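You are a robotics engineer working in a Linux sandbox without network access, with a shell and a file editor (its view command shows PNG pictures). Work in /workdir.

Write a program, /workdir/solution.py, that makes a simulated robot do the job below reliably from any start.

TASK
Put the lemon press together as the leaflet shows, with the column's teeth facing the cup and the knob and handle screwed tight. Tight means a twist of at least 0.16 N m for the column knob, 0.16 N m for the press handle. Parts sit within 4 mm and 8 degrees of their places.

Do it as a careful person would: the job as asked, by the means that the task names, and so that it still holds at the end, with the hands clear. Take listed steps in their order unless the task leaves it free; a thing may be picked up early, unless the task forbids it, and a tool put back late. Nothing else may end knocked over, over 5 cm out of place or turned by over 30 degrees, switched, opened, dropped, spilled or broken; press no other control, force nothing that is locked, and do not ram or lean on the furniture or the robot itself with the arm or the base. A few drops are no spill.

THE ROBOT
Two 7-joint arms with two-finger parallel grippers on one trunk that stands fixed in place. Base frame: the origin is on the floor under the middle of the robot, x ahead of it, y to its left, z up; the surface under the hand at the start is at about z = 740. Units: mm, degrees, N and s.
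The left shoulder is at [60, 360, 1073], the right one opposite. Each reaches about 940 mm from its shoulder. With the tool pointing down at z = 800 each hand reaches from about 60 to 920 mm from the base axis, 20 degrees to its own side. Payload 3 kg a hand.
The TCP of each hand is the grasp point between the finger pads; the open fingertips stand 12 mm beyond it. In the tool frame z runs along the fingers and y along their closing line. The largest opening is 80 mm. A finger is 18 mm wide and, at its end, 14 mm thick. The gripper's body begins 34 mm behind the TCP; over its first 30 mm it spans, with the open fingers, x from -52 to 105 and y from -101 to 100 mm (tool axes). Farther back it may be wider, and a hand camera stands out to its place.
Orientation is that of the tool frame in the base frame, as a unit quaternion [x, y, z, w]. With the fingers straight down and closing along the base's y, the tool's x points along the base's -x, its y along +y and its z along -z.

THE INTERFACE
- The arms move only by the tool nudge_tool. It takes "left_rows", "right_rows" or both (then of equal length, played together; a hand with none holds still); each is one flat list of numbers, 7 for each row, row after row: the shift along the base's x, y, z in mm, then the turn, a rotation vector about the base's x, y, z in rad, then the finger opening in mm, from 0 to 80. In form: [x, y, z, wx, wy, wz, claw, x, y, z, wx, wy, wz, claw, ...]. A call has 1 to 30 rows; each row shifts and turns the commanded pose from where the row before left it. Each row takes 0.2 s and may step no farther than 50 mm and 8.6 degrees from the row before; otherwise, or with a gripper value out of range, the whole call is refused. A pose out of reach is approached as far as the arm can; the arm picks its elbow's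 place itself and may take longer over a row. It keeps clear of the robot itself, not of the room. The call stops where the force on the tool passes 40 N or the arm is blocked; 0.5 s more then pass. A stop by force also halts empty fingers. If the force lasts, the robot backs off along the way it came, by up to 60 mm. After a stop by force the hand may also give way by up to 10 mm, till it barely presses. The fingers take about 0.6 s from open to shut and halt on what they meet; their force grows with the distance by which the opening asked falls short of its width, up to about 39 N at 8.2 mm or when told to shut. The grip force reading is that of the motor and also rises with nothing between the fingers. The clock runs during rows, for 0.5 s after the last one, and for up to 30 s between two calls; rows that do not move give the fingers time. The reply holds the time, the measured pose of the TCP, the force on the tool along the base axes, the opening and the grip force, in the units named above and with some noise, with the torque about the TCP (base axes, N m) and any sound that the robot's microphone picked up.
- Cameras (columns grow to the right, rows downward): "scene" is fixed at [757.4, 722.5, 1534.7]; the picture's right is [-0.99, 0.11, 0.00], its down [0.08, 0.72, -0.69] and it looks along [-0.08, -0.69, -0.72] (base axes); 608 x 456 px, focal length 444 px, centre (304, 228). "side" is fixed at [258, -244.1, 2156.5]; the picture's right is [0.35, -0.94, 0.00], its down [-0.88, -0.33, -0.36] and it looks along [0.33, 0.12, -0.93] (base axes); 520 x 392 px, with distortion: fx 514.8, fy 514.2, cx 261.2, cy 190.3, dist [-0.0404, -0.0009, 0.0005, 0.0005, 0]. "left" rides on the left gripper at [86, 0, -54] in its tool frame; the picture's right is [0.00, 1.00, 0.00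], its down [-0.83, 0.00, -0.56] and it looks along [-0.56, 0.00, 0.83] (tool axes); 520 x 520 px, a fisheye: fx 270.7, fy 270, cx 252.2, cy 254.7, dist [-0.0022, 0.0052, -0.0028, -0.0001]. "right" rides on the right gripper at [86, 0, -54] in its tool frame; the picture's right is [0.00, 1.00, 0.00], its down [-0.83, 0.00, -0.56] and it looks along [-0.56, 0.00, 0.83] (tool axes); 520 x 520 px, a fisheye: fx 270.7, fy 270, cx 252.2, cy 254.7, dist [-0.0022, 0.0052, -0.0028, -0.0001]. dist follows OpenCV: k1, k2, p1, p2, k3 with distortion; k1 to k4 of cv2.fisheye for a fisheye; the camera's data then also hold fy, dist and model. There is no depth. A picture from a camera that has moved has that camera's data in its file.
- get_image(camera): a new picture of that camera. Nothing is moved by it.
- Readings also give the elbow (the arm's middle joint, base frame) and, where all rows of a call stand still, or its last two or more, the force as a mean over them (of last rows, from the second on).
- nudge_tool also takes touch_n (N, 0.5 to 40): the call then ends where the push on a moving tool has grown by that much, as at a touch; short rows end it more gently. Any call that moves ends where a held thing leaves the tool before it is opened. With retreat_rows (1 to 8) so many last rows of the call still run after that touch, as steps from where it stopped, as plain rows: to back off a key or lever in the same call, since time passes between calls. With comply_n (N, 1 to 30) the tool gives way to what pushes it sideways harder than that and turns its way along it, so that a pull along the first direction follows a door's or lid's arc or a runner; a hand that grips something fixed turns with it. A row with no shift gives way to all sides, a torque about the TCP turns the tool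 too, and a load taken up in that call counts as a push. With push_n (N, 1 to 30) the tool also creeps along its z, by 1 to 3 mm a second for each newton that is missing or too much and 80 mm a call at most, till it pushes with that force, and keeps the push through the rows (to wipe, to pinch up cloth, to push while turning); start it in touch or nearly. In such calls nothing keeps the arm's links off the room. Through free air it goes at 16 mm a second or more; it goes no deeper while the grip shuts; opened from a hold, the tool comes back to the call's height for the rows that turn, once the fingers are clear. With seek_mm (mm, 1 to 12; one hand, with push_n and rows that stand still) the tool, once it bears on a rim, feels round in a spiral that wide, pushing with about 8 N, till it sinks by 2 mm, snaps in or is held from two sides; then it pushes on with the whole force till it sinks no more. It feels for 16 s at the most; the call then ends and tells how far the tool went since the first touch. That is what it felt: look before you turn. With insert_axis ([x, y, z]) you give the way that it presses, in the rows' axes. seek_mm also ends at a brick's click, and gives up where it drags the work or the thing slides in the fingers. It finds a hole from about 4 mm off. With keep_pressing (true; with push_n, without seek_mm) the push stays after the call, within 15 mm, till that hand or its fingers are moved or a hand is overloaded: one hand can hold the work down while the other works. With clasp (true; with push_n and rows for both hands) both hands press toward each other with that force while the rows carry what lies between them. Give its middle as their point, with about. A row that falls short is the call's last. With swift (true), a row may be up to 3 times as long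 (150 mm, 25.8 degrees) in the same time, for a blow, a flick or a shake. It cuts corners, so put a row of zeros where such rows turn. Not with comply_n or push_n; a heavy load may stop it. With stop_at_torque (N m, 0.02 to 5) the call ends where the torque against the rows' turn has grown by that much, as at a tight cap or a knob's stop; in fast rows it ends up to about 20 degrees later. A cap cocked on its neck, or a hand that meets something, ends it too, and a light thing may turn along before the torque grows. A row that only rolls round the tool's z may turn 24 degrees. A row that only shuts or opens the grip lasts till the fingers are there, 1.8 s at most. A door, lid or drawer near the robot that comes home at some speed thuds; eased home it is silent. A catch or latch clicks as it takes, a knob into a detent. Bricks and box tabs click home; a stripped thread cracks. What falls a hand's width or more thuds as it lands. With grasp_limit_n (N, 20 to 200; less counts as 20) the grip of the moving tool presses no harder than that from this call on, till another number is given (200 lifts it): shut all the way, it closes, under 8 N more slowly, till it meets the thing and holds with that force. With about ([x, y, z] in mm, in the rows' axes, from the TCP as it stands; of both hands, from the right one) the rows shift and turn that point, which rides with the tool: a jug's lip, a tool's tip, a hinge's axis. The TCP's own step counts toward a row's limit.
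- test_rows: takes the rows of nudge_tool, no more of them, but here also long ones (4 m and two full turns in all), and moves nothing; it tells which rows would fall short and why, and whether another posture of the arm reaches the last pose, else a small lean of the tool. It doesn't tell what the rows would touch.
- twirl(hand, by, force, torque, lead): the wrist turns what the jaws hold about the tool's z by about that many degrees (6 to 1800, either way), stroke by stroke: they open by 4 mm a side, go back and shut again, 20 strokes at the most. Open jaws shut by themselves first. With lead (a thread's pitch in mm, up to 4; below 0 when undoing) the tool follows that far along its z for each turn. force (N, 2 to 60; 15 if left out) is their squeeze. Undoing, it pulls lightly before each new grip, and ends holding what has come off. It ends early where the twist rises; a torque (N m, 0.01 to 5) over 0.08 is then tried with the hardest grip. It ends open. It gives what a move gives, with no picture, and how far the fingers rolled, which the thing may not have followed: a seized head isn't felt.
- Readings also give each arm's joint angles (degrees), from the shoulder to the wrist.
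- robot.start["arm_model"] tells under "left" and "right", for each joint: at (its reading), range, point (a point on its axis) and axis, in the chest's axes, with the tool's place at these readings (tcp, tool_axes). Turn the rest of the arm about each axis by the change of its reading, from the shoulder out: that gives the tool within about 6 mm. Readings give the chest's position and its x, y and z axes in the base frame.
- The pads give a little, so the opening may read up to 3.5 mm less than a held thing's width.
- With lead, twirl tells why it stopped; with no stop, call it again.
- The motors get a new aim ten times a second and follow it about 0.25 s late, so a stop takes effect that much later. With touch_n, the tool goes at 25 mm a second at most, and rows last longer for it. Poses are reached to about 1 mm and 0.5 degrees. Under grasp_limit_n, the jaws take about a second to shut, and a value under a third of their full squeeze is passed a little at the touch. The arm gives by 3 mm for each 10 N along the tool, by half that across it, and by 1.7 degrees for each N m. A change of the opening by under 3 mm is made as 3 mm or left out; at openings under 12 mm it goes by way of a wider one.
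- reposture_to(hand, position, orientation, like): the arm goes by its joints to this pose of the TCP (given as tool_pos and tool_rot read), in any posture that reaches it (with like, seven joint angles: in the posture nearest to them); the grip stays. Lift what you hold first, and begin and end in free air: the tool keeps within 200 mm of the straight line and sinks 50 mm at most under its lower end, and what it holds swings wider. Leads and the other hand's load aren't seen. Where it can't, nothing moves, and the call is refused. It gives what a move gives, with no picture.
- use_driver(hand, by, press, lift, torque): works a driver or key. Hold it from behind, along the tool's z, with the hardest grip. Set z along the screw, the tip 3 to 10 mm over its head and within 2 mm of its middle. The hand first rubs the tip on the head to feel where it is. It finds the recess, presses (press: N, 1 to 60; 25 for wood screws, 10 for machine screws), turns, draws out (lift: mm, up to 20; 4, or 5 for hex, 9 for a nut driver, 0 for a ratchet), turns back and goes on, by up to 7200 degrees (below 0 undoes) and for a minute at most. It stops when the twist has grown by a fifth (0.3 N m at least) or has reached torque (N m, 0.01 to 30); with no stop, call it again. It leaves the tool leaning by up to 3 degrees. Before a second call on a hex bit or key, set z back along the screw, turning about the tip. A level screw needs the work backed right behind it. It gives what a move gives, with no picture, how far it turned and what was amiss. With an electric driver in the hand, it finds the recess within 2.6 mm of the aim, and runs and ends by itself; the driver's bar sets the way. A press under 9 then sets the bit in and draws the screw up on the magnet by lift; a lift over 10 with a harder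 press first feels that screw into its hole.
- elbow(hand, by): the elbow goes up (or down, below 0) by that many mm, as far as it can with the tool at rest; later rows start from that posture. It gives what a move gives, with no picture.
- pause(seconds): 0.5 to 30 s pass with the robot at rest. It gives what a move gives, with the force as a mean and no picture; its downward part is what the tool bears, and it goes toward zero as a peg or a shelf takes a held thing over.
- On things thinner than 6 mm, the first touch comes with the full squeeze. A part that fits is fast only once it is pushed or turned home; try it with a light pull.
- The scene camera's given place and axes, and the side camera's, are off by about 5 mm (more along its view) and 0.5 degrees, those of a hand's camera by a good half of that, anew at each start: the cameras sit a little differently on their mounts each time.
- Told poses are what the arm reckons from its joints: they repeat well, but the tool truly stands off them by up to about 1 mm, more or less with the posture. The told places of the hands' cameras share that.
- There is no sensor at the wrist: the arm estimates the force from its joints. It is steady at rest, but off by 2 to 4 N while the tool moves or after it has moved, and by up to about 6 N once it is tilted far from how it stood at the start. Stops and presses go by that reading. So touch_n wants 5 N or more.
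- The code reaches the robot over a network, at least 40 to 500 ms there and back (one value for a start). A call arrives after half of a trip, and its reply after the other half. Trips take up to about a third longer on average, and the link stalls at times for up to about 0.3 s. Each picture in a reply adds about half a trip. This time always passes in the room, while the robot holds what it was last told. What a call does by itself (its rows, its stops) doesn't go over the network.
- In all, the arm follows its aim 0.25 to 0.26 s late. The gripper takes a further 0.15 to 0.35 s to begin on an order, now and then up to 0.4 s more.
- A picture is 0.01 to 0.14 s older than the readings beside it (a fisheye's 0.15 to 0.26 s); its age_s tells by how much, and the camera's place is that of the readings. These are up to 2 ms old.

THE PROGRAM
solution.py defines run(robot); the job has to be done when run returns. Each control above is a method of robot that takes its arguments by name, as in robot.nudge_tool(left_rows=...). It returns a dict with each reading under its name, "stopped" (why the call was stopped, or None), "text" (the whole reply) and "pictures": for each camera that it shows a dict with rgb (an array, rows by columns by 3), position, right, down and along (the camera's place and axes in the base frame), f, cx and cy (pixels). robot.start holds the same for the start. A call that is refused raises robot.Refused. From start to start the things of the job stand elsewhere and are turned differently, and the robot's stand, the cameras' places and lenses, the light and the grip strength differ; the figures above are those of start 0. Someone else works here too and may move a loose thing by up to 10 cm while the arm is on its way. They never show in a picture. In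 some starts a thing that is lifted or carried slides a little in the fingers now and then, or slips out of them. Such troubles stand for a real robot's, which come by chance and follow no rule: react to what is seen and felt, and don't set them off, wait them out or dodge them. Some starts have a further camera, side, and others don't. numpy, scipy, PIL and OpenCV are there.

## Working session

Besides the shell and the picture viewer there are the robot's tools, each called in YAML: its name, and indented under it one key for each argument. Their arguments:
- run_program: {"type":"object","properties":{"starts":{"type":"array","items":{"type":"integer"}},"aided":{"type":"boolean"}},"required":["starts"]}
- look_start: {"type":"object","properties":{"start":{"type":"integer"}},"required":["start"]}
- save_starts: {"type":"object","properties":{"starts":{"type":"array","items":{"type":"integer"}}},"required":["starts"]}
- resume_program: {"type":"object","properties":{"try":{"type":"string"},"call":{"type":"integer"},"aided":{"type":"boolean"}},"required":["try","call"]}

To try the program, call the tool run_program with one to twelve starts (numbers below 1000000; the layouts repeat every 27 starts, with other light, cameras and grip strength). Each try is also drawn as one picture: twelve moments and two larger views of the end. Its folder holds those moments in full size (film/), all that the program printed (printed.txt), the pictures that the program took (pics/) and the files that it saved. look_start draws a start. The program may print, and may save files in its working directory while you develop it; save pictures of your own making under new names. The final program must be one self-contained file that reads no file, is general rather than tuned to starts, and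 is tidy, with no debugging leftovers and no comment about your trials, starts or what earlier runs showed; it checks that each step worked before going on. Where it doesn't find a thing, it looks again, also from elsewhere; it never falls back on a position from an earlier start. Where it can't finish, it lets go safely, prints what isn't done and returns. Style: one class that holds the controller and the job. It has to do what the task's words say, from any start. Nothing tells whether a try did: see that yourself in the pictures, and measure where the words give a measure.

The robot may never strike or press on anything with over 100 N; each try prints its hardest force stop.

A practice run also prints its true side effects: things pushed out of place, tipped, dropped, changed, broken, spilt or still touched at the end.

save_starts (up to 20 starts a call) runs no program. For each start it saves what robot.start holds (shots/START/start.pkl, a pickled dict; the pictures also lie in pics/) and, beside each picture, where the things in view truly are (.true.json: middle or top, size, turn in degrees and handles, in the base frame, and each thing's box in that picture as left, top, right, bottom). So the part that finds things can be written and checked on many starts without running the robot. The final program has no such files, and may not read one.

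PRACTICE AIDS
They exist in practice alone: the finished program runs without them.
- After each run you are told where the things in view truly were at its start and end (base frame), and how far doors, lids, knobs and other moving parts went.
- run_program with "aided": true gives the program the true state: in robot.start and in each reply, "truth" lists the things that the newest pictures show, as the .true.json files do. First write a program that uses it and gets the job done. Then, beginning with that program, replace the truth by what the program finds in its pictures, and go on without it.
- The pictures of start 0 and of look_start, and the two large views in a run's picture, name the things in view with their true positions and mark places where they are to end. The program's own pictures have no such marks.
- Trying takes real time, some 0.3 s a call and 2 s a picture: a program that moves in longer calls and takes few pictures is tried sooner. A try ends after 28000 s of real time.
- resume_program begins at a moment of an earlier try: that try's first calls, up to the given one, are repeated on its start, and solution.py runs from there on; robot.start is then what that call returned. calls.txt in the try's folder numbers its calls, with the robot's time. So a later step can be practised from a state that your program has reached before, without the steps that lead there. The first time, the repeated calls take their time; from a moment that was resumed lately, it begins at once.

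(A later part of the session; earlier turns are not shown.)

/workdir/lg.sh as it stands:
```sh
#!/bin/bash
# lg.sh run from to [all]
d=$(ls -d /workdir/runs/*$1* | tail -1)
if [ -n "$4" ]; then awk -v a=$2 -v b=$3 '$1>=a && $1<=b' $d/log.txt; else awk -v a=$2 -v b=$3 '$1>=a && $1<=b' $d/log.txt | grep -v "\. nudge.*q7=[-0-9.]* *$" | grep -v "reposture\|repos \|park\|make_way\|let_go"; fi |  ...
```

run_program:
  starts: [72,73,74,75,76,77,78,79,80,81,82,83]
  aided: true

```text
start 72: the program ran to its end; ended at 1439 s after 704 calls; force stops 0; side effects: none; picture: runs/043_start72/film.png
truly, at the start (base frame, mm): press foot middle [757.0, 133.0, 776.0], turned -62.0 degrees; juice cup middle [801.0, 505.0, 766.0], turned 54.0 degrees; toothed column middle [813.0, 366.0, 847.0], turned 0.0 degrees; ring arm middle [673.0, 356.0, 753.0], turned 96.0 degrees; juice funnel middle [642.0, -288.0, 764.0], turned 84.0 degrees; strainer cone middle [810.0, -73.0, 758.0], turned -22.0 degrees; return spring middle [920.0, 312.0, 758.0], turned 54.0 degrees; press head middle [671.0, -69.0, 763.0], turned 43.0 degrees; column knob middle [789.0, -358.0, 750.0], turned 92.0 degrees; press handle middle [813.0, 291.0, 833.0], turned -90.0 degrees; drying block middle [813.0, 331.0, 764.0], turned -90.0 degrees
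truly, at the end (base frame, mm): press foot middle [656.0, 111.0, 776.0], turned 180.0 degrees; juice cup middle [656.0, 135.0, 778.0], turned 24.0 degrees; toothed column middle [656.0, 66.0, 853.0], turned 179.0 degrees; ring arm middle [658.0, 115.0, 849.0], turned 179.0 degrees; juice funnel middle [647.0, 137.0, 837.0], turned 179.0 degrees; strainer cone middle [659.0, 138.0, 868.0], turned -38.0 degrees; return spring middle [657.0, 65.0, 880.0], turned 39.0 degrees; press head middle [649.0, 109.0, 921.0], turned 178.0 degrees; column knob middle [656.0, 66.0, 952.0], turned 120.0 degrees; press handle middle [614.0, 69.0, 991.0], turned -122.0 degrees
The press is put together.
calls 704 wall 1629s aside:foot | aside:handle

start 73: the program ran to its end; ended at 567 s after 288 calls; force stops 0; side effects: none; picture: runs/043_start73/film.png
truly, at the start (base frame, mm): press foot middle [706.0, 72.0, 776.0], turned 68.0 degrees; juice cup middle [717.0, 510.0, 766.0], turned 21.0 degrees; toothed column middle [775.0, 330.0, 847.0], turned -8.0 degrees; ring arm middle [635.0, 280.0, 753.0], turned -160.0 degrees; juice funnel middle [763.0, -333.0, 764.0], turned 7.0 degrees; strainer cone middle [894.0, 125.0, 758.0], turned 31.0 degrees; return spring middle [904.0, 280.0, 758.0], turned -49.0 degrees; press head middle [786.0, -112.0, 763.0], turned 86.0 degrees; column knob middle [609.0, -60.0, 750.0], turned 116.0 degrees; press handle middle [764.0, 255.0, 833.0], turned -98.0 degrees; drying block middle [770.0, 295.0, 764.0], turned -98.0 degrees
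truly, at the end (base frame, mm): press foot middle [700.0, 44.0, 776.0], turned -179.0 degrees; juice cup middle [700.0, 69.0, 778.0], turned -23.0 degrees; toothed column middle [701.0, 0.0, 853.0], turned -179.0 degrees; ring arm middle [700.0, 49.0, 848.0], turned -179.0 degrees; juice funnel middle [768.0, -292.0, 762.0], turned -30.0 degrees; strainer cone middle [656.0, -226.0, 758.0], turned -1.0 degrees; return spring middle [904.0, 280.0, 758.0], turned -49.0 degrees; press head middle [786.0, -112.0, 763.0], turned 86.0 degrees; column knob middle [609.0, -60.0, 750.0], turned 116.0 degrees; press handle middle [764.0, 255.0, 833.0], turned -98.0 degrees
Looking again: the fingers missed the funnel.
Stopped: there is no way to fit the funnel. Not fitted: funnel, strainer, spring, head, knob, handle.
calls 288 wall 1415s aside:strainer | aside:foot | !!@208

start 74: the program ran to its end; ended at 41 s after 22 calls; force stops 0; side effects: none; picture: runs/043_start74/film.png
truly, at the start (base frame, mm): press foot middle [727.0, 48.0, 776.0], turned -91.0 degrees; juice cup middle [624.0, 420.0, 766.0], turned 75.0 degrees; toothed column middle [879.0, 243.0, 847.0], turned 7.0 degrees; ring arm middle [651.0, 212.0, 753.0], turned -34.0 degrees; juice funnel middle [704.0, -297.0, 764.0], turned 165.0 degrees; strainer cone middle [791.0, -170.0, 758.0], turned -99.0 degrees; return spring middle [781.0, 160.0, 758.0], turned 6.0 degrees; press head middle [679.0, -133.0, 763.0], turned -6.0 degrees; column knob middle [578.0, -94.0, 750.0], turned 86.0 degrees; press handle middle [888.0, 169.0, 833.0], turned -83.0 degrees; drying block middle [884.0, 208.0, 764.0], turned -83.0 degrees
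truly, at the end (base frame, mm): press foot middle [727.0, 48.0, 776.0], turned -91.0 degrees; juice cup middle [624.0, 420.0, 766.0], turned 75.0 degrees; toothed column middle [879.0, 243.0, 847.0], turned 7.0 degrees; ring arm middle [651.0, 212.0, 753.0], turned -34.0 degrees; juice funnel middle [704.0, -297.0, 764.0], turned 165.0 degrees; strainer cone middle [791.0, -170.0, 758.0], turned -99.0 degrees; return spring middle [781.0, 160.0, 758.0], turned 6.0 degrees; press head middle [679.0, -133.0, 763.0], turned -6.0 degrees; column knob middle [578.0, -94.0, 750.0], turned 86.0 degrees; press handle middle [888.0, 169.0, 833.0], turned -83.0 degrees
line 1487, in assemble
    plan = self.next_plan()
  File "solution.py", line 1559, in g
    try: r=f(self,*a,**k)
           ~^^^^^^^^^^^^^
  File "solution.py", line 1319, in next_plan
    plan = lies_on(other, under, self.poses) and self.feasible(self.aside_plans(other))
                                                               ~~~~~~~~~~~~~~~~^^^^^^^
  File "solution.py", line 1203, in aside_plans
    taken = height_map(others) + height_map(without({"foot": self.site}, name)) + ~self.table > 0
                                 ~~~~~~~~~~^^^^^^^^^^^^^^^^^^^^^^^^^^^^^^^^^^^^
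  File "solution.py", line 572, in height_map
    points = apply(pose, CLOUDS[name])
  File "solution.py", line 41, in apply
    return points @ np.swapaxes(poses[..., :3, :3], -1, -2) + poses[..., None, :3, 3]
                                ~~~~~^^^^^^^^^^^^^
TypeError: 'NoneType' object is not subscriptable

calls 22 wall 454s

start 75: the program ran to its end; ended at 3636 s after 1720 calls; force stops 0; side effects: none; picture: runs/043_start75/film.png
truly, at the start (base frame, mm): press foot middle [665.0, -23.0, 776.0], turned 97.0 degrees; juice cup middle [625.0, 435.0, 766.0], turned 109.0 degrees; toothed column middle [790.0, 315.0, 847.0], turned 14.0 degrees; ring arm middle [625.0, 170.0, 753.0], turned 127.0 degrees; juice funnel middle [736.0, -497.0, 764.0], turned -39.0 degrees; strainer cone middle [838.0, 102.0, 758.0], turned -81.0 degrees; return spring middle [809.0, -68.0, 758.0], turned 139.0 degrees; press head middle [759.0, -236.0, 763.0], turned 138.0 degrees; column knob middle [634.0, -444.0, 750.0], turned 0.0 degrees; press handle middle [809.0, 242.0, 833.0], turned -76.0 degrees; drying block middle [799.0, 281.0, 764.0], turned -76.0 degrees
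truly, at the end (base frame, mm): press foot middle [665.0, -23.0, 776.0], turned 97.0 degrees; juice cup middle [690.0, -20.0, 778.0], turned 72.0 degrees; toothed column middle [621.0, -28.0, 853.0], turned 96.0 degrees; ring arm middle [669.0, -23.0, 848.0], turned 96.0 degrees; juice funnel middle [689.0, -10.0, 837.0], turned 97.0 degrees; strainer cone middle [692.0, -21.0, 868.0], turned 175.0 degrees; return spring middle [621.0, -28.0, 880.0], turned 161.0 degrees; press head middle [663.0, -14.0, 920.0], turned 95.0 degrees; column knob middle [621.0, -28.0, 952.0], turned -153.0 degrees; press handle middle [619.0, 15.0, 991.0], turned 76.0 degrees
The press is put together.
calls 1720 wall 2913s aside:funnel | aside:handle | aside:knob | aside:head | aside:handle | aside:knob | aside:head

start 76: the program ran to its end; ended at 602 s after 315 calls; force stops 0; side effects: none; picture: runs/043_start76/film.png
truly, at the start (base frame, mm): press foot middle [696.0, 68.0, 776.0], turned -98.0 degrees; juice cup middle [919.0, 387.0, 766.0], turned -31.0 degrees; toothed column middle [809.0, 393.0, 847.0], turned -9.0 degrees; ring arm middle [645.0, 264.0, 753.0], turned 95.0 degrees; juice funnel middle [699.0, -330.0, 764.0], turned 141.0 degrees; strainer cone middle [820.0, -193.0, 758.0], turned 100.0 degrees; return spring middle [763.0, 198.0, 758.0], turned -127.0 degrees; press head middle [693.0, -113.0, 763.0], turned -86.0 degrees; column knob middle [629.0, -223.0, 750.0], turned 138.0 degrees; press handle middle [798.0, 319.0, 833.0], turned -99.0 degrees; drying block middle [804.0, 358.0, 764.0], turned -99.0 degrees; press leaflet middle [981.0, -203.0, 873.0], turned -91.0 degrees
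truly, at the end (base frame, mm): press foot middle [656.0, 53.0, 776.0], turned -100.0 degrees; juice cup middle [632.0, 57.0, 778.0], turned -71.0 degrees; toothed column middle [700.0, 45.0, 853.0], turned -100.0 degrees; ring arm middle [652.0, 54.0, 848.0], turned -100.0 degrees; juice funnel middle [638.0, -198.0, 762.0], turned -175.0 degrees; strainer cone middle [820.0, -193.0, 758.0], turned 100.0 degrees; return spring middle [763.0, 198.0, 758.0], turned -127.0 degrees; press head middle [693.0, -113.0, 763.0], turned -86.0 degrees; column knob middle [621.0, -226.0, 750.0], turned 138.0 degrees; press handle middle [704.0, 475.0, 797.0], turned -120.0 degrees
Looking again: the funnel slipped out of the fingers.
Stopped: there is no way to fit the funnel. Not fitted: funnel, strainer, spring, head, knob, handle.
calls 315 wall 1485s aside:foot | aside:handle | aside:column | !!@235

start 77: the program ran to its end; ended at 1184 s after 673 calls; force stops 0; side effects: none; picture: runs/043_start77/film.png
truly, at the start (base frame, mm): press foot middle [709.0, -20.0, 776.0], turned -86.0 degrees; juice cup middle [745.0, 462.0, 766.0], turned -81.0 degrees; toothed column middle [921.0, 232.0, 847.0], turned 19.0 degrees; ring arm middle [738.0, 191.0, 753.0], turned 34.0 degrees; juice funnel middle [642.0, -358.0, 764.0], turned 98.0 degrees; strainer cone middle [750.0, -184.0, 758.0], turned -18.0 degrees; return spring middle [829.0, 343.0, 758.0], turned -139.0 degrees; press head middle [616.0, -208.0, 763.0], turned -87.0 degrees; column knob middle [759.0, -301.0, 750.0], turned -161.0 degrees; press handle middle [945.0, 161.0, 833.0], turned -71.0 degrees; press leaflet middle [918.0, -196.0, 873.0], turned -89.0 degrees
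truly, at the end (base frame, mm): press foot middle [709.0, -20.0, 776.0], turned -86.0 degrees; juice cup middle [684.0, -22.0, 778.0], turned -123.0 degrees; toothed column middle [754.0, -17.0, 853.0], turned -87.0 degrees; ring arm middle [705.0, -19.0, 848.0], turned -87.0 degrees; juice funnel middle [685.0, -32.0, 837.0], turned -86.0 degrees; strainer cone middle [683.0, -20.0, 868.0], turned 46.0 degrees; return spring middle [754.0, -18.0, 880.0], turned -165.0 degrees; press head middle [711.0, -28.0, 920.0], turned -88.0 degrees; column knob middle [753.0, -17.0, 952.0], turned 6.0 degrees; press handle middle [753.0, -59.0, 991.0], turned -72.0 degrees
The press is put together.
calls 673 wall 1541s aside:handle

start 78: the program ran to its end; ended at 45 s after 22 calls; force stops 0; side effects: none; picture: runs/043_start78/film.png
truly, at the start (base frame, mm): press foot middle [754.0, 83.0, 776.0], turned -92.0 degrees; juice cup middle [618.0, 342.0, 766.0], turned -110.0 degrees; toothed column middle [929.0, 266.0, 847.0], turned 9.0 degrees; ring arm middle [803.0, 421.0, 753.0], turned 110.0 degrees; juice funnel middle [704.0, -313.0, 764.0], turned 25.0 degrees; strainer cone middle [635.0, 235.0, 758.0], turned 33.0 degrees; return spring middle [746.0, 280.0, 758.0], turned 42.0 degrees; press head middle [701.0, -132.0, 763.0], turned 96.0 degrees; column knob middle [722.0, -220.0, 750.0], turned -72.0 degrees; press handle middle [941.0, 192.0, 833.0], turned -81.0 degrees; press leaflet middle [924.0, -232.0, 873.0], turned -94.0 degrees
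truly, at the end (base frame, mm): press foot middle [754.0, 83.0, 776.0], turned -92.0 degrees; juice cup middle [618.0, 342.0, 766.0], turned -110.0 degrees; toothed column middle [929.0, 266.0, 847.0], turned 9.0 degrees; ring arm middle [803.0, 421.0, 753.0], turned 110.0 degrees; juice funnel middle [704.0, -313.0, 764.0], turned 25.0 degrees; strainer cone middle [635.0, 235.0, 758.0], turned 33.0 degrees; return spring middle [746.0, 280.0, 758.0], turned 42.0 degrees; press head middle [701.0, -132.0, 763.0], turned 96.0 degrees; column knob middle [722.0, -220.0, 750.0], turned -72.0 degrees; press handle middle [941.0, 192.0, 833.0], turned -81.0 degrees
line 1487, in assemble
    plan = self.next_plan()
  File "solution.py", line 1559, in g
    try: r=f(self,*a,**k)
           ~^^^^^^^^^^^^^
  File "solution.py", line 1319, in next_plan
    plan = lies_on(other, under, self.poses) and self.feasible(self.aside_plans(other))
                                                               ~~~~~~~~~~~~~~~~^^^^^^^
  File "solution.py", line 1203, in aside_plans
    taken = height_map(others) + height_map(without({"foot": self.site}, name)) + ~self.table > 0
                                 ~~~~~~~~~~^^^^^^^^^^^^^^^^^^^^^^^^^^^^^^^^^^^^
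  File "solution.py", line 572, in height_map
    points = apply(pose, CLOUDS[name])
  File "solution.py", line 41, in apply
    return points @ np.swapaxes(poses[..., :3, :3], -1, -2) + poses[..., None, :3, 3]
                                ~~~~~^^^^^^^^^^^^^
TypeError: 'NoneType' object is not subscriptable

calls 22 wall 440s

start 79: the program ran to its end; ended at 1232 s after 685 calls; force stops 0; side effects: none; picture: runs/043_start79/film.png
truly, at the start (base frame, mm): press foot middle [756.0, 7.0, 776.0], turned -62.0 degrees; juice cup middle [575.0, 376.0, 766.0], turned -2.0 degrees; toothed column middle [778.0, 240.0, 847.0], turned -12.0 degrees; ring arm middle [619.0, 222.0, 753.0], turned 130.0 degrees; juice funnel middle [717.0, -430.0, 764.0], turned 32.0 degrees; strainer cone middle [780.0, -243.0, 758.0], turned -175.0 degrees; return spring middle [837.0, 361.0, 758.0], turned 80.0 degrees; press head middle [653.0, -200.0, 763.0], turned -106.0 degrees; column knob middle [817.0, -319.0, 750.0], turned 23.0 degrees; press handle middle [763.0, 167.0, 833.0], turned -102.0 degrees; drying block middle [771.0, 206.0, 764.0], turned -102.0 degrees
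truly, at the end (base frame, mm): press foot middle [663.0, 23.0, 776.0], turned -21.0 degrees; juice cup middle [654.0, -1.0, 778.0], turned -37.0 degrees; toothed column middle [679.0, 65.0, 853.0], turned -22.0 degrees; ring arm middle [661.0, 20.0, 848.0], turned -22.0 degrees; juice funnel middle [663.0, -4.0, 837.0], turned -21.0 degrees; strainer cone middle [652.0, 0.0, 868.0], turned 178.0 degrees; return spring middle [678.0, 64.0, 880.0], turned 58.0 degrees; press head middle [671.0, 22.0, 920.0], turned -23.0 degrees; column knob middle [679.0, 65.0, 952.0], turned 136.0 degrees; press handle middle [717.0, 47.0, 991.0], turned -112.0 degrees
The press is put together.
calls 685 wall 1570s aside:foot

start 80: the program ran to its end; ended at 1535 s after 759 calls; force stops 0; side effects: none; picture: runs/043_start80/film.png
truly, at the start (base frame, mm): press foot middle [745.0, 80.0, 776.0], turned -90.0 degrees; juice cup middle [685.0, 423.0, 766.0], turned 171.0 degrees; toothed column middle [843.0, 365.0, 847.0], turned -13.0 degrees; ring arm middle [648.0, 280.0, 753.0], turned 131.0 degrees; juice funnel middle [775.0, -360.0, 764.0], turned 47.0 degrees; strainer cone middle [809.0, -55.0, 758.0], turned 121.0 degrees; return spring middle [903.0, 193.0, 758.0], turned 26.0 degrees; press head middle [662.0, -156.0, 763.0], turned 179.0 degrees; column knob middle [651.0, -354.0, 750.0], turned -136.0 degrees; press handle middle [826.0, 292.0, 833.0], turned -103.0 degrees
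truly, at the end (base frame, mm): press foot middle [664.0, 87.0, 776.0], turned -160.0 degrees; juice cup middle [656.0, 110.0, 778.0], turned 146.0 degrees; toothed column middle [680.0, 45.0, 853.0], turned -161.0 degrees; ring arm middle [664.0, 91.0, 848.0], turned -161.0 degrees; juice funnel middle [647.0, 108.0, 837.0], turned -161.0 degrees; strainer cone middle [658.0, 112.0, 868.0], turned 140.0 degrees; return spring middle [680.0, 45.0, 880.0], turned 16.0 degrees; press head middle [658.0, 83.0, 921.0], turned -163.0 degrees; column knob middle [679.0, 45.0, 952.0], turned -102.0 degrees; press handle middle [640.0, 34.0, 991.0], turned -132.0 degrees
Looking again: the strainer is not where it was.
The press is put together.
calls 759 wall 1674s aside:foot | !!@208 | aside:handle

start 81: the program ran to its end; ended at 2151 s after 1073 calls; force stops 0; side effects: none; picture: runs/043_start81/film.png
truly, at the start (base frame, mm): press foot middle [658.0, -35.0, 776.0], turned 79.0 degrees; juice cup middle [717.0, 247.0, 766.0], turned 120.0 degrees; toothed column middle [921.0, 132.0, 847.0], turned -25.0 degrees; ring arm middle [665.0, 130.0, 753.0], turned 74.0 degrees; juice funnel middle [686.0, -394.0, 764.0], turned -154.0 degrees; strainer cone middle [815.0, -142.0, 758.0], turned 98.0 degrees; return spring middle [756.0, 394.0, 758.0], turned 61.0 degrees; press head middle [686.0, -234.0, 763.0], turned 161.0 degrees; column knob middle [788.0, 52.0, 750.0], turned 87.0 degrees; press handle middle [889.0, 64.0, 833.0], turned -115.0 degrees; press leaflet middle [976.0, -304.0, 873.0], turned -88.0 degrees
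truly, at the end (base frame, mm): press foot middle [658.0, -74.0, 776.0], turned -80.0 degrees; juice cup middle [634.0, -79.0, 778.0], turned 99.0 degrees; toothed column middle [702.0, -67.0, 853.0], turned -81.0 degrees; ring arm middle [654.0, -74.0, 848.0], turned -81.0 degrees; juice funnel middle [634.0, -89.0, 837.0], turned -81.0 degrees; strainer cone middle [631.0, -79.0, 868.0], turned 151.0 degrees; return spring middle [702.0, -67.0, 880.0], turned -61.0 degrees; press head middle [661.0, -82.0, 920.0], turned -82.0 degrees; column knob middle [702.0, -67.0, 952.0], turned 58.0 degrees; press handle middle [706.0, -109.0, 991.0], turned -173.0 degrees
The press is put together.
calls 1073 wall 2095s aside:foot | aside:spring | JOLT@396[-1. 45. 25.] | aside:knob | aside:head | aside:handle

start 82: the program ran to its end; ended at 1620 s after 902 calls; force stops 0; side effects: none; picture: runs/043_start82/film.png
truly, at the start (base frame, mm): press foot middle [770.0, 86.0, 776.0], turned -86.0 degrees; juice cup middle [716.0, 432.0, 766.0], turned 133.0 degrees; toothed column middle [840.0, 392.0, 847.0], turned -3.0 degrees; ring arm middle [659.0, 297.0, 753.0], turned -132.0 degrees; juice funnel middle [666.0, -376.0, 764.0], turned 150.0 degrees; strainer cone middle [720.0, -202.0, 758.0], turned -55.0 degrees; return spring middle [788.0, 228.0, 758.0], turned 22.0 degrees; press head middle [675.0, -59.0, 763.0], turned 72.0 degrees; column knob middle [568.0, -217.0, 750.0], turned -101.0 degrees; press handle middle [836.0, 317.0, 833.0], turned -93.0 degrees; tap arm middle [630.0, 980.0, 750.0], turned -82.0 degrees; fountain lid middle [715.0, 880.0, 758.0], turned -90.0 degrees
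truly, at the end (base frame, mm): press foot middle [685.0, 111.0, 776.0], turned -120.0 degrees; juice cup middle [664.0, 123.0, 778.0], turned 0.0 degrees; toothed column middle [723.0, 88.0, 853.0], turned -121.0 degrees; ring arm middle [682.0, 114.0, 848.0], turned -121.0 degrees; juice funnel middle [658.0, 115.0, 837.0], turned -121.0 degrees; strainer cone middle [664.0, 125.0, 868.0], turned -9.0 degrees; return spring middle [723.0, 89.0, 880.0], turned 49.0 degrees; press head middle [682.0, 103.0, 920.0], turned -122.0 degrees; column knob middle [723.0, 88.0, 952.0], turned -72.0 degrees; press handle middle [699.0, 54.0, 991.0], turned -122.0 degrees
Looking again: the foot slipped out of the fingers.
Looking again: the cup slipped out of the fingers.
Looking again: the cup slipped out of the fingers.
Looking again: the strainer is not where it was.
The press is put together.
calls 902 wall 1851s aside:foot | !!@35 | aside:foot | !!@97 | aside:cup | !!@163 | aside:cup | !!@368 | aside:spring

start 83: the program ran to its end; ended at 603 s after 280 calls; force stops 0; side effects: none; picture: runs/043_start83/film.png
truly, at the start (base frame, mm): press foot middle [696.0, 22.0, 776.0], turned 17.0 degrees; juice cup middle [720.0, 401.0, 766.0], turned 66.0 degrees; toothed column middle [782.0, 268.0, 847.0], turned 10.0 degrees; ring arm middle [631.0, 222.0, 753.0], turned 118.0 degrees; juice funnel middle [723.0, -384.0, 764.0], turned -80.0 degrees; strainer cone middle [773.0, -224.0, 758.0], turned -63.0 degrees; return spring middle [839.0, 93.0, 758.0], turned 30.0 degrees; press head middle [641.0, -209.0, 763.0], turned -97.0 degrees; column knob middle [652.0, -113.0, 750.0], turned -173.0 degrees; press handle middle [795.0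, 194.0, 833.0], turned -80.0 degrees; drying block middle [788.0, 234.0, 764.0], turned -80.0 degrees
truly, at the end (base frame, mm): press foot middle [662.0, 68.0, 776.0], turned -20.0 degrees; juice cup middle [654.0, 43.0, 778.0], turned 32.0 degrees; toothed column middle [677.0, 110.0, 853.0], turned -20.0 degrees; ring arm middle [660.0, 64.0, 848.0], turned -20.0 degrees; juice funnel middle [762.0, -390.0, 762.0], turned -116.0 degrees; strainer cone middle [773.0, -224.0, 758.0], turned -63.0 degrees; return spring middle [681.0, 326.0, 758.0], turned 29.0 degrees; press head middle [641.0, -209.0, 763.0], turned -97.0 degrees; column knob middle [652.0, -113.0, 750.0], turned -173.0 degrees; press handle middle [795.0, 194.0, 833.0], turned -80.0 degrees
Looking again: the fingers missed the funnel.
Stopped: there is no way to fit the funnel. Not fitted: funnel, strainer, spring, head, knob, handle.
calls 280 wall 1400s aside:spring | aside:foot | !!@200
```

```bash
cd /workdir; grep "search" runs/043_start74/log.txt | cut -c1-12,60-250; grep "search" runs/043_start78/log.txt | cut -c1-12,60-250; ./lg.sh 043_start73 185 212 all | cut -c1-260
```

```text
  22   40.6 6 v18 v20] = None (966.3,-231.5,739.8 y-90.3 t0.0) ERR(0.1,-1.5,-0.2 y-0) truetilt 0 z740.0 cpu7
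  22   40.6 18 v20] = None (771.7,46.4,739.6 y-91.2 t0.0) ERR(-0.3,-0.7,-0.4 y-0) truetilt 0 z740.0 cpu5
  22   40.6 v18 v20] = None (883.2,207.6,739.1 y-83.4 t0.0) ERR(-0.8,-0.4,-0.9 y-0) truetilt 0 z740.0 cpu6
  22   40.6 8 v20] = None (678.5,252.3,739.4 y-34.7 t0.0) ERR(-0.4,-0.1,-0.6 y-1) truetilt 0 z740.0 cpu5
  22   40.6 18 v20] = None (672.7,-88.4,740.0 y-6.1 t0.0) ERR(-1.8,1.1,0.0 y-0) truetilt 0 z740.0 cpu6
  22   40.6 16 v18 v20] = None (790.5,-169.0,739.9 y-0.0 t0.0) ERR(-0.5,1.0,-0.1 y99) truetilt 0 z740.0 cpu3
  22   40.6  v18 v20] = None (713.4,-298.9,739.3 y164.4 t0.0) ERR(-1.6,1.0,-0.7 y-1) truetilt 0 z740.0 cpu11
  22   40.6 8 v20] = None (623.3,419.8,739.5 y0.0 t0.0) ERR(-0.6,-0.3,-0.5 y-75) truetilt 0 z740.0 cpu5
  22   40.6  v18 v20] = None (779.6,159.7,739.9 y-0.0 t0.0) ERR(-1.4,-0.3,1.4 y-6) truetilt 0 z740.0 cpu3
  22   40.6 18 v20] = None (781.6,162.7,740.0 y-0.0 t0.0) ERR(203.6,256.7,-0.0 y-86) truetilt 0 z740.0
  22   44.9 6 v18 v20] = None (925.4,-234.9,740.5 y-94.2 t0.0) ERR(2.2,-2.9,0.5 y-0) truetilt 0 z740.0 cpu8
  22   44.9 18 v20] = None (800.3,80.4,741.2 y-91.9 t0.0) ERR(1.3,-1.1,1.2 y0) truetilt 0 z740.0 cpu5
  22   44.9 v18 v20] = None (935.4,230.1,740.9 y-80.9 t0.0) ERR(0.4,-0.9,0.9 y0) truetilt 0 z740.0 cpu6
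  22   44.9 8 v20] = None (757.1,403.0,740.8 y109.9 t0.0) ERR(0.2,-1.3,0.8 y-0) truetilt 0 z740.0 cpu5
  22   44.9 18 v20] = None (660.2,-146.4,740.6 y95.9 t0.0) ERR(0.8,-0.9,0.6 y-0) truetilt 0 z740.0 cpu6
  22   44.9 16 v18 v20] = None (636.3,233.6,741.2 y-0.0 t0.0) ERR(1.4,-1.4,1.2 y-33) truetilt 0 z740.0 cpu4
  22   44.9  v18 v20] = None (693.9,-318.1,740.4 y24.9 t0.0) ERR(0.1,-0.2,0.4 y-0) truetilt 0 z740.0 cpu10
  22   44.9 8 v20] = None (618.5,340.9,740.2 y-0.0 t0.0) ERR(0.6,-1.2,0.2 y110) truetilt 0 z740.0 cpu5
  22   44.9  v18 v20] = None (746.6,278.7,740.2 y0.0 t0.0) ERR(0.6,-1.3,1.7 y-42) truetilt 0 z740.0 cpu4
  22   44.9 18 v20] = None (749.8,279.4,740.0 y-0.0 t0.0) ERR(27.8,499.4,-0.0 y72) truetilt 0 z740.0
 186 329.2 . nudge l (785.3,93.4,891.2 y-74.4 t0.5) g19.4/0 F[0.5, -0.1, -0.4] T[0.1, -0.03, -0.21] q7=-50.3 
 188 331.2 . nudge l (711.6,149.8,934.7 y-96.3 t0.4) g80.1/0 F[1.0, -0.2, -0.3] T[-0.07, 0.01, -0.14] q7=-72.6 
 190 334.6 . nudge l (606.7,91.1,934.7 y-26.0 t0.3) g80.1/0 F[1.8, 0.7, -0.6] T[-0.03, 0.13, -0.18] q7=2.4 
 192 337.9 . nudge l (624.1,-28.2,935.1 y43.5 t0.4) g80.1/0 F[1.5, 1.5, -0.9] T[0.01, 0.14, -0.13] q7=78.0 
 193 337.9 > park left
 194 339.7 . nudge l (624.1,-27.8,1029.8 y43.4 t0.4) g80.1/0 F[-0.1, 1.2, 0.6] T[-0.06, -0.15, -0.06] q7=77.9 
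 195 342.6 . repos l (419.6,399.9,1089.8 y-0.1 t0.1) g80.1/0 F[1.9, 1.1, 0.4] T[0.17, 0.06, -0.08] q7=-6.1 {'position': [420.0, 400.0, 1090.0], 'like': [4.4, -2.9, 2.7, 125.9, 0.1, 57.1, 7.0], 'orient
 195 342.6 < park = None 
 195 342.6 fit m0.76 s0.74 d[-0.5 -0.3 2.2] r[ 2.5 -0.1 -0.4]
 195 342.6 locate arm [v185 v187 v189 v191 v193] [1.50 1.50 2 2] 16 = 0.76 (699.9,-0.5,836.8 y-179.6 t2.0) ERR(-0.5,0.1,0.8 y-1) truetilt 2 z832.0
 195 342.6 > take_stock [v185 v187 v189 v191 v193]
 195 342.6 < take_stock = None cup column arm
 195 342.6 < carry_out = None 
 195 342.6 hindrances funnel = [] 
 196 342.6 feasible [<funnel right cost 4.0 goal(699.4,68.7,811.4 y-179.6 t2.0) hold(54.0,0.0,46.0 y0.0 t0.0)> = <funnel right cost 4.0 goal(699.4,68.7,811.4 y-179.6 t2.0) hold(54.0,0.0,46.0 y0.0 t0.0
 196 342.6 next_plan = <funnel right cost 4.0 goal(699.4,68.7,811.4 y-179.6 t2.0) hold(54.0,0.0,46.0 y0.0 t0.0)> 
 196 342.6 > carry_out <funnel right cost 4.0 goal(699.4,68.7,811.4 y-179.6 t2.0) hold(54.0,0.0,46.0 y0.0 t0.0)>
 196 342.6 > grasp <funnel right cost 4.0 goal(699.4,68.7,811.4 y-179.6 t2.0) hold(54.0,0.0,46.0 y0.0 t0.0)>
 197 348.4 . nudge r (803.9,-339.7,840.1 y-7.1 t0.1) g35.9/0 F[0.7, -0.5, -0.8] T[-0.1, 0.13, -0.02] q7=7.5 
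 198 348.4 > watch v198
 198 348.4 fit m0.94 s0.29 d[0.1 4.2 0.1] r[-0. 0. -0.]
 198 348.4 fit m0.80 s0.13 d[ 0.3 -0.9 0. ] r[-0. -0. 0.]
 198 348.4 fit m0.73 s0.23 d[ 0.7 0.5 -0. ] r[-0. 0. 0.]
 198 348.4 fit m0.58 s0.96 d[ 1. -0.6 0.2] r[0. 0. 0.4]
 198 348.4 < watch = None 
 199 348.4 fit m0.57 s0.96 d[ 0.8 -0.4 0.2] r[0. 0.1 0.2]
 199 348.4 locate funnel [v199] [4 0.30 0.30 3] 20 = 0.57 (751.0,-333.6,740.3 y-7.0 t0.1) ERR(-0.6,-1.9,0.3 y-14) truetilt 0 z740.0
 200 351.0 . nudge r (805.3,-340.7,816.8 y-7.1 t0.2) g35.9/0 F[0.5, 0.1, -0.4] T[0.06, -0.01, 0.09] q7=7.4 
 201 352.0 . nudge r (804.0,-339.7,816.5 y-7.1 t0.5) g35.9/0 F[0.3, 0.3, -0.6] T[0.12, 0.09, 0.11] q7=7.5 
 202 353.1 . nudge r (805.1,-340.7,816.3 y-6.7 t0.2) g35.9/0 F[-0.3, -0.8, -1.6] T[0.06, 0.18, 0.01] q7=6.9 
 203 355.4 . nudge r (804.1,-339.8,785.9 y-7.2 t0.4) g35.9/0 F[-0.6, -0.5, -0.8] T[0.09, -0.21, 0.3] q7=7.7 {'touch_n': 8} 
 204 356.4 . nudge r (805.3,-339.9,785.6 y-7.2 t0.4) g35.9/0 F[-0.3, 0.2, -1.2] T[0.0, -0.09, 0.24] q7=7.7 
 205 357.5 . nudge r (804.3,-340.4,786.2 y-6.7 t0.3) g35.9/0 F[-0.6, 0.1, -1.2] T[0.02, -0.14, 0.26] q7=6.9 
 206 358.9 . nudge r (804.4,-340.3,786.0 y-6.7 t0.3) g0.0/29 F[0.2, 1.0, -0.5] T[-0.08, -0.02, 0.05] q7=6.9 
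 207 360.1 . nudge r (804.4,-340.3,786.1 y-6.7 t0.3) g36.0/0 F[0.2, 1.0, -0.6] T[-0.06, -0.01, 0.04] q7=6.9 
 208 362.4 . nudge r (804.2,-340.2,842.2 y-7.2 t0.3) g36.0/0 F[1.0, 1.4, -1.5] T[-0.12, 0.12, -0.02] q7=7.4 
 208 362.4 !! the fingers missed the funnel
 208 362.4 > park right
 209 364.2 . nudge r (804.2,-340.5,1029.9 y-7.1 t0.3) g36.0/0 F[1.3, -0.7, -0.4] T[0.12, 0.15, 0.0] q7=7.8 
 210 367.4 . repos r (419.8,-340.2,1089.4 y-0.2 t0.1) g36.0/0 F[0.4, 0.4, -1.5] T[-0.01, 0.06, 0.03] q7=3.9 {'position': [420.0, -340.0, 1090.0], 'like': [18.1, 4.0, 4.8, 110.8, -0.3, 65.1, 23.0], 'or
 210 367.4 < park = None 
 210 367.4 > survey 0
 210 367.4 > park right
 210 367.4 < park = None 
 211 369.7 . nudge l (560.1,290.1,1039.7 y0.0 t0.2) g80.1/0 F[-0.5, 1.4, -0.9] T[-0.09, -0.12, -0.15] q7=7.4 
```

```bash
cd /workdir; ./lg.sh 043_start83 185 203 all | cut -c1-260; ./lg.sh 043_start76 215 240 all | cut -c1-260
```

```text
 186 356.6 . nudge l (587.2,-4.7,936.1 y44.0 t0.3) g80.0/0 F[-1.6, 1.6, 1.3] T[-0.34, -0.07, -0.02] q7=82.3 
 187 356.6 > park left
 188 358.7 . nudge l (587.1,-4.4,1029.9 y44.0 t0.2) g80.0/0 F[-0.4, -0.8, 0.6] T[-0.09, 0.06, 0.09] q7=81.1 
 189 361.8 . repos l (419.9,400.2,1090.0 y-0.1 t0.1) g80.0/0 F[-0.7, 1.1, 1.1] T[-0.15, 0.05, 0.04] q7=-6.1 {'position': [420.0, 400.0, 1090.0], 'like': [9.3, -11.9, 7.1, 136.4, 1.8, 55.5, 15.2], 'ori
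 189 361.8 < park = None 
 189 361.8 fit m0.78 s0.67 d[0.1 0.2 1.5] r[ 1.3 -0.2 0.3]
 189 361.8 locate arm [v179 v181 v183 v185 v187] [1.50 1.50 2 2] 16 = 0.78 (677.4,110.1,837.1 y-19.9 t1.6) ERR(0.6,-0.3,0.9 y0) truetilt 2 z833.0
 189 361.8 > take_stock [v179 v181 v183 v185 v187]
 189 361.8 < take_stock = None cup column arm
 189 361.8 < carry_out = None cpu3
 189 361.8 hindrances funnel = [] 
 190 361.8 feasible [<funnel right cost 4.3 goal(653.7,45.0,812.1 y-19.9 t1.6) hold(54.0,0.0,46.0 y180.0 t12.0)> = <funnel right cost 4.3 goal(653.7,45.0,812.1 y-19.9 t1.6) hold(54.0,0.0,46.0 y180.0 t
 190 361.8 next_plan = <funnel right cost 4.3 goal(653.7,45.0,812.1 y-19.9 t1.6) hold(54.0,0.0,46.0 y180.0 t12.0)> 
 190 361.8 > carry_out <funnel right cost 4.3 goal(653.7,45.0,812.1 y-19.9 t1.6) hold(54.0,0.0,46.0 y180.0 t12.0)>
 190 361.8 > grasp <funnel right cost 4.3 goal(653.7,45.0,812.1 y-19.9 t1.6) hold(54.0,0.0,46.0 y180.0 t12.0)>
 191 367.5 . nudge r (714.5,-427.2,840.6 y84.9 t12.2) g35.4/0 F[-1.1, -0.1, 1.1] T[0.09, -0.02, -0.19] q7=-108.2 
 192 367.5 > watch v192
 192 367.5 fit m0.70 s0.31 d[-0.9 1.5 0.1] r[-0. 0. 0.1]
 192 367.5 fit m0.66 s0.26 d[0.5 0.4 0. ] r[ 0. 0. -0.]
 192 367.5 fit m0.61 s0.61 d[ 0.2 1.8 -0. ] r[-0. 0. -0.]
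 192 367.5 < watch = None 
 193 367.5 fit m0.63 s0.62 d[ 0.3 1.9 -0. ] r[0. 0.2 0.5]
 193 367.5 locate funnel [v193] [4 0.30 0.30 3] 20 = 0.63 (721.2,-374.1,740.4 y-94.8 t0.2) ERR(-2.7,-1.5,0.3 y-15) truetilt 0 z740.0
 194 370.4 . nudge r (716.1,-427.7,816.6 y85.4 t12.3) g35.4/0 F[0.3, -1.3, -0.3] T[-0.01, 0.04, -0.04] q7=-109.1 
 195 371.6 . nudge r (716.1,-428.0,816.0 y85.3 t11.8) g35.4/0 F[0.1, -1.0, -0.6] T[0.09, -0.1, 0.01] q7=-108.8 
 196 372.9 . nudge r (717.4,-427.8,816.1 y84.8 t12.3) g35.4/0 F[0.1, -0.8, -0.7] T[0.02, -0.01, -0.19] q7=-108.7 
 197 375.1 . nudge r (716.6,-428.5,785.9 y85.4 t12.3) g35.4/0 F[-0.1, 0.6, -0.1] T[-0.08, 0.07, -0.18] q7=-109.9 {'touch_n': 8} 
 198 376.6 . nudge r (716.6,-428.5,786.0 y85.4 t12.3) g0.0/22 F[-0.1, 0.6, 0.0] T[-0.25, 0.07, -0.15] q7=-109.9 
 199 378.0 . nudge r (716.6,-428.6,786.0 y85.2 t12.3) g36.1/0 F[-0.2, 0.4, 0.1] T[-0.25, 0.07, -0.15] q7=-109.9 
 200 380.4 . nudge r (716.7,-427.4,841.4 y85.4 t12.3) g36.1/0 F[-0.5, 0.8, -0.4] T[-0.09, 0.02, -0.2] q7=-108.7 
 200 380.4 !! the fingers missed the funnel
 200 380.4 > park right
 201 382.4 . nudge r (716.2,-427.6,1030.2 y85.4 t12.2) g36.1/0 F[0.1, 0.1, -0.5] T[-0.13, 0.15, -0.05] q7=-101.8 
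 202 385.9 . repos r (420.0,-339.9,1089.7 y0.1 t0.3) g36.1/0 F[0.7, -0.2, -0.6] T[0.09, 0.13, -0.01] q7=4.1 {'position': [420.0, -340.0, 1090.0], 'like': [13.8, 1.7, 4.6, 123.0, -0.2, 55.4, 18.6], 'or
 202 385.9 < park = None 
 202 385.9 > survey 0
 202 385.9 > park right
 202 385.9 < park = None 
 203 388.4 . nudge l (559.8,289.5,1039.7 y-0.1 t0.1) g80.0/0 F[-0.9, 1.3, -0.2] T[-0.31, 0.05, 0.07] q7=7.3 
 215 369.6 . nudge l (669.6,156.6,935.1 y-97.5 t0.3) g79.6/0 F[-0.6, -0.3, 3.5] T[-0.01, 0.07, 0.07] q7=-79.7 
 217 373.0 . nudge l (562.3,100.9,935.6 y-26.8 t0.5) g79.6/0 F[1.6, 0.0, 1.5] T[-0.04, -0.04, 0.04] q7=-0.9 
 219 376.3 . nudge l (578.8,-19.1,935.3 y42.5 t0.3) g79.6/0 F[-1.8, -0.5, 1.9] T[0.06, -0.02, 0.2] q7=73.1 
 220 376.3 > park left
 221 378.0 . nudge l (578.0,-19.0,1030.1 y42.5 t0.2) g79.6/0 F[0.1, -0.2, 0.6] T[0.0, 0.05, -0.03] q7=74.8 
 222 380.7 . repos l (419.6,400.3,1089.8 y0.0 t0.2) g79.6/0 F[0.4, -1.4, 1.1] T[0.13, 0.06, 0.13] q7=-6.2 {'position': [420.0, 400.0, 1090.0], 'like': [3.4, -0.7, 0.3, 120.0, 0.0, 60.7, 3.7], 'orienta
 222 380.7 < park = None 
 222 380.7 fit m0.76 s0.76 d[-0.3 -0.3 1.9] r[ 2. -0. 0.]
 222 380.7 locate arm [v212 v214 v216 v218 v220] [1.50 1.50 2 2] 16 = 0.76 (700.5,45.1,837.2 y-99.9 t2.2) ERR(-0.3,-0.4,0.7 y0) truetilt 2 z832.0
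 222 380.7 > take_stock [v212 v214 v216 v218 v220]
 222 380.7 < take_stock = None cup column arm
 222 380.7 < carry_out = None cpu3
 222 380.7 hindrances funnel = [] 
 223 380.7 feasible [<funnel right cost 3.6 goal(632.5,57.1,811.5 y-99.9 t2.2) hold(54.0,0.0,46.0 y180.0 t12.0)> = <funnel right cost 3.6 goal(632.5,57.1,811.5 y-99.9 t2.2) hold(54.0,0.0,46.0 y180.0 t
 223 380.7 next_plan = <funnel right cost 3.6 goal(632.5,57.1,811.5 y-99.9 t2.2) hold(54.0,0.0,46.0 y180.0 t12.0)> 
 223 380.7 > carry_out <funnel right cost 3.6 goal(632.5,57.1,811.5 y-99.9 t2.2) hold(54.0,0.0,46.0 y180.0 t12.0)>
 223 380.7 > grasp <funnel right cost 3.6 goal(632.5,57.1,811.5 y-99.9 t2.2) hold(54.0,0.0,46.0 y180.0 t12.0)>
 224 385.6 . nudge r (664.9,-303.8,840.4 y-39.6 t11.9) g35.5/0 F[-1.2, -0.8, 1.8] T[0.14, 0.0, -0.04] q7=62.3 
 225 385.6 > watch v225
 225 385.6 fit m0.78 s0.14 d[-0.8 0.7 0. ] r[-0. -0. 0.3]
 225 385.6 fit m0.75 s0.82 d[1.4 0.6 0.1] r[ 0. -0. 0.]
 225 385.6 fit m0.65 s0.60 d[-0.3 -0.5 -0. ] r[-0. -0. 0.]
 225 385.6 fit m0.84 s1.00 d[0.7 0.6 0.1] r[-0. 0. 0.]
 225 385.6 < watch = None 
 226 385.6 fit m0.66 s0.60 d[-0.3 -0.8 0. ] r[-0. -0.1 -0.1]
 226 385.6 locate funnel [v226] [4 0.30 0.30 3] 20 = 0.66 (707.3,-337.4,739.5 y140.5 t0.1) ERR(-0.6,-0.2,-0.5 y-1) truetilt 0 z740.0
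 227 387.8 . nudge r (665.1,-303.1,815.7 y-39.6 t11.9) g35.5/0 F[0.5, -0.6, 0.1] T[0.1, 0.3, -0.17] q7=63.4 
 228 390.0 . nudge r (666.5,-303.5,784.8 y-39.5 t12.1) g35.5/0 F[-1.3, 0.1, 1.4] T[0.14, 0.05, -0.04] q7=64.9 {'touch_n': 8} 
 229 391.1 . nudge r (665.3,-303.1,785.9 y-39.6 t11.9) g35.5/0 F[-0.7, -0.6, 0.8] T[0.17, 0.28, 0.0] q7=64.5 
 230 392.3 . nudge r (665.2,-303.1,785.9 y-39.6 t11.9) g13.7/38 F[-0.9, -0.9, 1.0] T[0.16, 0.28, -0.01] q7=64.5 
 230 392.3 < grasp = None 
 230 392.3 > lift <funnel right cost 3.6 goal(632.5,57.1,811.5 y-99.9 t2.2) hold(54.0,0.0,46.0 y180.0 t12.0)>
 231 394.0 . nudge r (664.8,-303.1,808.4 y-39.6 t11.8) g13.7/39 F[-0.1, 0.6, -1.3] T[0.01, 0.19, -0.11] q7=63.4 
 232 394.0 fit m0.77 s0.24 d[0.2 0. 0.2] r[-0. -0.3 0.5]
 232 394.0 fit m0.76 s0.24 d[ 0.6 0.1 -0.1] r[-0.1 -0.2 0.7]
 232 394.0 locate_held [v232] = None inhand [-43.5 -0.3 56.6] world(706.4,-337.8,761.9 y140.0 t0.1) ERR(-0.4,0.4,-0.1 y-1) truetilt 0 z762.0
 232 394.0 < lift = None 
 232 394.0 > lower <funnel right cost 3.6 goal(632.5,57.1,811.5 y-99.9 t2.2) hold(54.0,0.0,46.0 y180.0 t12.0)>
 233 395.9 . nudge r (665.3,-303.3,844.5 y-39.6 t11.8) g13.7/39 F[-0.6, 0.3, -0.8] T[0.07, 0.01, 0.03] q7=61.7 
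 234 397.9 . nudge r (667.5,-187.4,846.1 y7.4 t11.9) g0.0/28 F[-0.9, -0.7, -0.3] T[0.22, 0.01, -0.07] q7=25.7 STOP row 8 (right hand): the held thing left the tool; the commanded pose is now the measu
 235 399.5 . pause r (667.5,-187.4,846.1 y7.4 t11.9) g0.0/28 F[-0.7, -0.6, 0.8] T[0.12, 0.1, -0.01] q7=25.7 {'seconds': 1} 
 235 399.5 !! the funnel slipped out of the fingers
 235 399.5 > park right
 236 401.4 . nudge r (667.4,-187.4,1030.3 y7.3 t11.9) g0.0/28 F[0.9, -0.8, -0.3] T[0.12, 0.38, -0.15] q7=15.6 
 237 403.6 . repos r (420.1,-340.2,1089.5 y0.1 t0.3) g0.0/28 F[0.7, 0.6, 0.9] T[-0.05, 0.19, 0.11] q7=2.8 {'position': [420.0, -340.0, 1090.0], 'like': [4.9, 3.0, 2.2, 113.6, -0.2, 63.4, 7.1], 'orient
 237 403.6 < park = None 
 237 403.6 > survey 0
 237 403.6 > park right
 237 403.6 < park = None 
 238 405.9 . nudge l (559.6,289.9,1039.6 y0.0 t0.3) g79.6/0 F[-0.1, -0.2, 1.0] T[-0.02, 0.14, -0.11] q7=7.4 
 240 408.4 . nudge l (640.7,470.3,1040.8 y-0.1 t0.0) g20.3/0 F[-0.5, 0.0, 0.1] T[0.04, -0.05, -0.05] q7=-11.0 
```

```bash
cd /workdir/dev; export OMP_NUM_THREADS=1; cat rp.py; cat t16.py; cat t9.py; python3 rp.py 3 043_start73,199,funnel 043_start83,193,funnel 043_start76,226,funnel
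```

```text
from eng import *
import time
np.set_printoptions(suppress=True,precision=2,linewidth=200)
def rd(run): return sorted(glob.glob(f'/workdir/runs/*{run}'))[-1]
def RV(run,n):
    d=load(f'{rd(run)}/v{n:04d}.pkl'); v=Record(**d['view']); v.rgb=v.rgb.astype(np.float32); v.id=f'{run[-7:]},{n}'; v.state=d; v.truth=d['truth']; return v
def JOB(v):
    J=LemonPressJob(Record(start={})); d=v.state; J.poses=dict(d['poses']); J.held=d['held']; J.mounts=d['mounts']; J.riders=d['riders']; J.fitted=J.riders['foot']; J.table=d['table']; J.site=d['site']; return J
def show(v,name,pose=None,S=500,pad=15):
    J=JOB(v)
    if pose is None: pose=v.tool@J.held.pose if J.held and J.held.name==name else J.poses[name]
    return overlay(v,[(placed(SHAPES[name],pose),J.blockers(v,name))],S,pad)
if __name__=='__main__':
    ims=[]
    for a in sys.argv[2:]:
        run,n,name=a.split(','); v=RV(run,int(n))
        ims.append(lab(cv2.resize(v.rgb[:,:,::-1].astype(np.uint8),(500,500)),v.id) if name=='raw' else show(v,name))
    mont(ims,int(sys.argv[1]),'/workdir/v.png')
from rp import *
import sys
def views(run,ids): return [RV(run,n) for n in ids]
def JOB2(v):
    J=JOB(v); d=v.state; J.tries=d['tries']; J.tightened=d['tightened']; J.gaps=d['gaps']; J.failures=[Record(name='',hand='')]; J.reaches=lambda *a:True; return J
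def desc(pl): return pl and f"{pl.name} {pl.hand} cost {pl.cost:.1f} pick lean{lean_of(pl.pick):.0f} put lean{lean_of(pl.goal@pl.hold):.0f} goal {pl.goal[:3,3].round()} t{tilt_of(pl.goal):.0f} base {pl.base}"
if __name__=='__main__':
    run,name=sys.argv[1:3]; V=views(run,list(map(int,sys.argv[3:]))); J=JOB2(V[-1]); J.poses.pop(name,None)
    vol=tone_volume(V[:8]),tone_volume(V[:8],J.table); om=J.measure; log=[]; J.measure=lambda *a:(log.append(om(*a)),log[-1])[1]
    t0=time.time(); J.search(name,vol,V); print(f'{time.time()-t0:.0f}s',V[-1].truth[NAMES[name]])
    for r in sorted(log,key=lambda r:-r.match)[:6]: print(f'{r.match:.2f}',apply(r.pose,CLOUDS[name]).mean(0).round(),r.pose[:3,2].round(2))
    if name in J.poses:
        mont([overlay(v,[(placed(SHAPES[name],J.poses[name]),J.blockers(v,name))],350) for v in nearest(V,J.poses[name])],4,'/workdir/v.png')
        t0=time.time(); print(desc(J.next_plan()),f'{time.time()-t0:.0f}s')
from t7 import *
def offline(s):
    st=pickle.load(open(rundir(s)+'/start.pkl','rb')); J=LemonPressJob(Record(start=st)); V,T=getviews(s)
    J.table=table_top(V); vol=tone_volume(V),tone_volume(V,J.table); out=[]; om=J.measure; log=[]
    def meas(*a):
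        r=om(*a); log.append(r); return r
    J.measure=meas
    for n in SEARCH_ORDER:
        log.clear(); J.search(n,vol,V)
        if n not in J.poses: out.append(f'{n[:4]} NONE {max(r.match for r in log[1::2]):.2f}'); continue
        p=J.poses[n]; tp=tpose(n,T[NAMES[n]]) if NAMES[n] in T else p
        wrong=[r.match for r in log[1::2] if length(r.pose[:2,3]-p[:2,3])>6 or abs(wrapped(yaw_of(r.pose)-yaw_of(p)))>8]
        e=length(p[:2,3]-tp[:2,3]); a=0 if n in ROUND else abs(wrapped(yaw_of(p)-yaw_of(tp)))
        out.append(f'{n[:4]} {100*max(r.match for r in log[1::2]):.0f}/{100*max(wrong+[0]):.0f}'+(f' ERR{e:.0f},{a:.0f}' if e>2.5 or a>2.5 else ''))
    del J.measure
    return J,out
if __name__=='__main__':
    for s in map(int,sys.argv[1:]):
        t0=time.time(); J,out=offline(s); print(s,f'{time.time()-t0:.0f}s','|'.join(out),flush=True)
        pickle.dump((J.poses,J.table),open(f'/tmp/world{s}.pkl','wb'))
```

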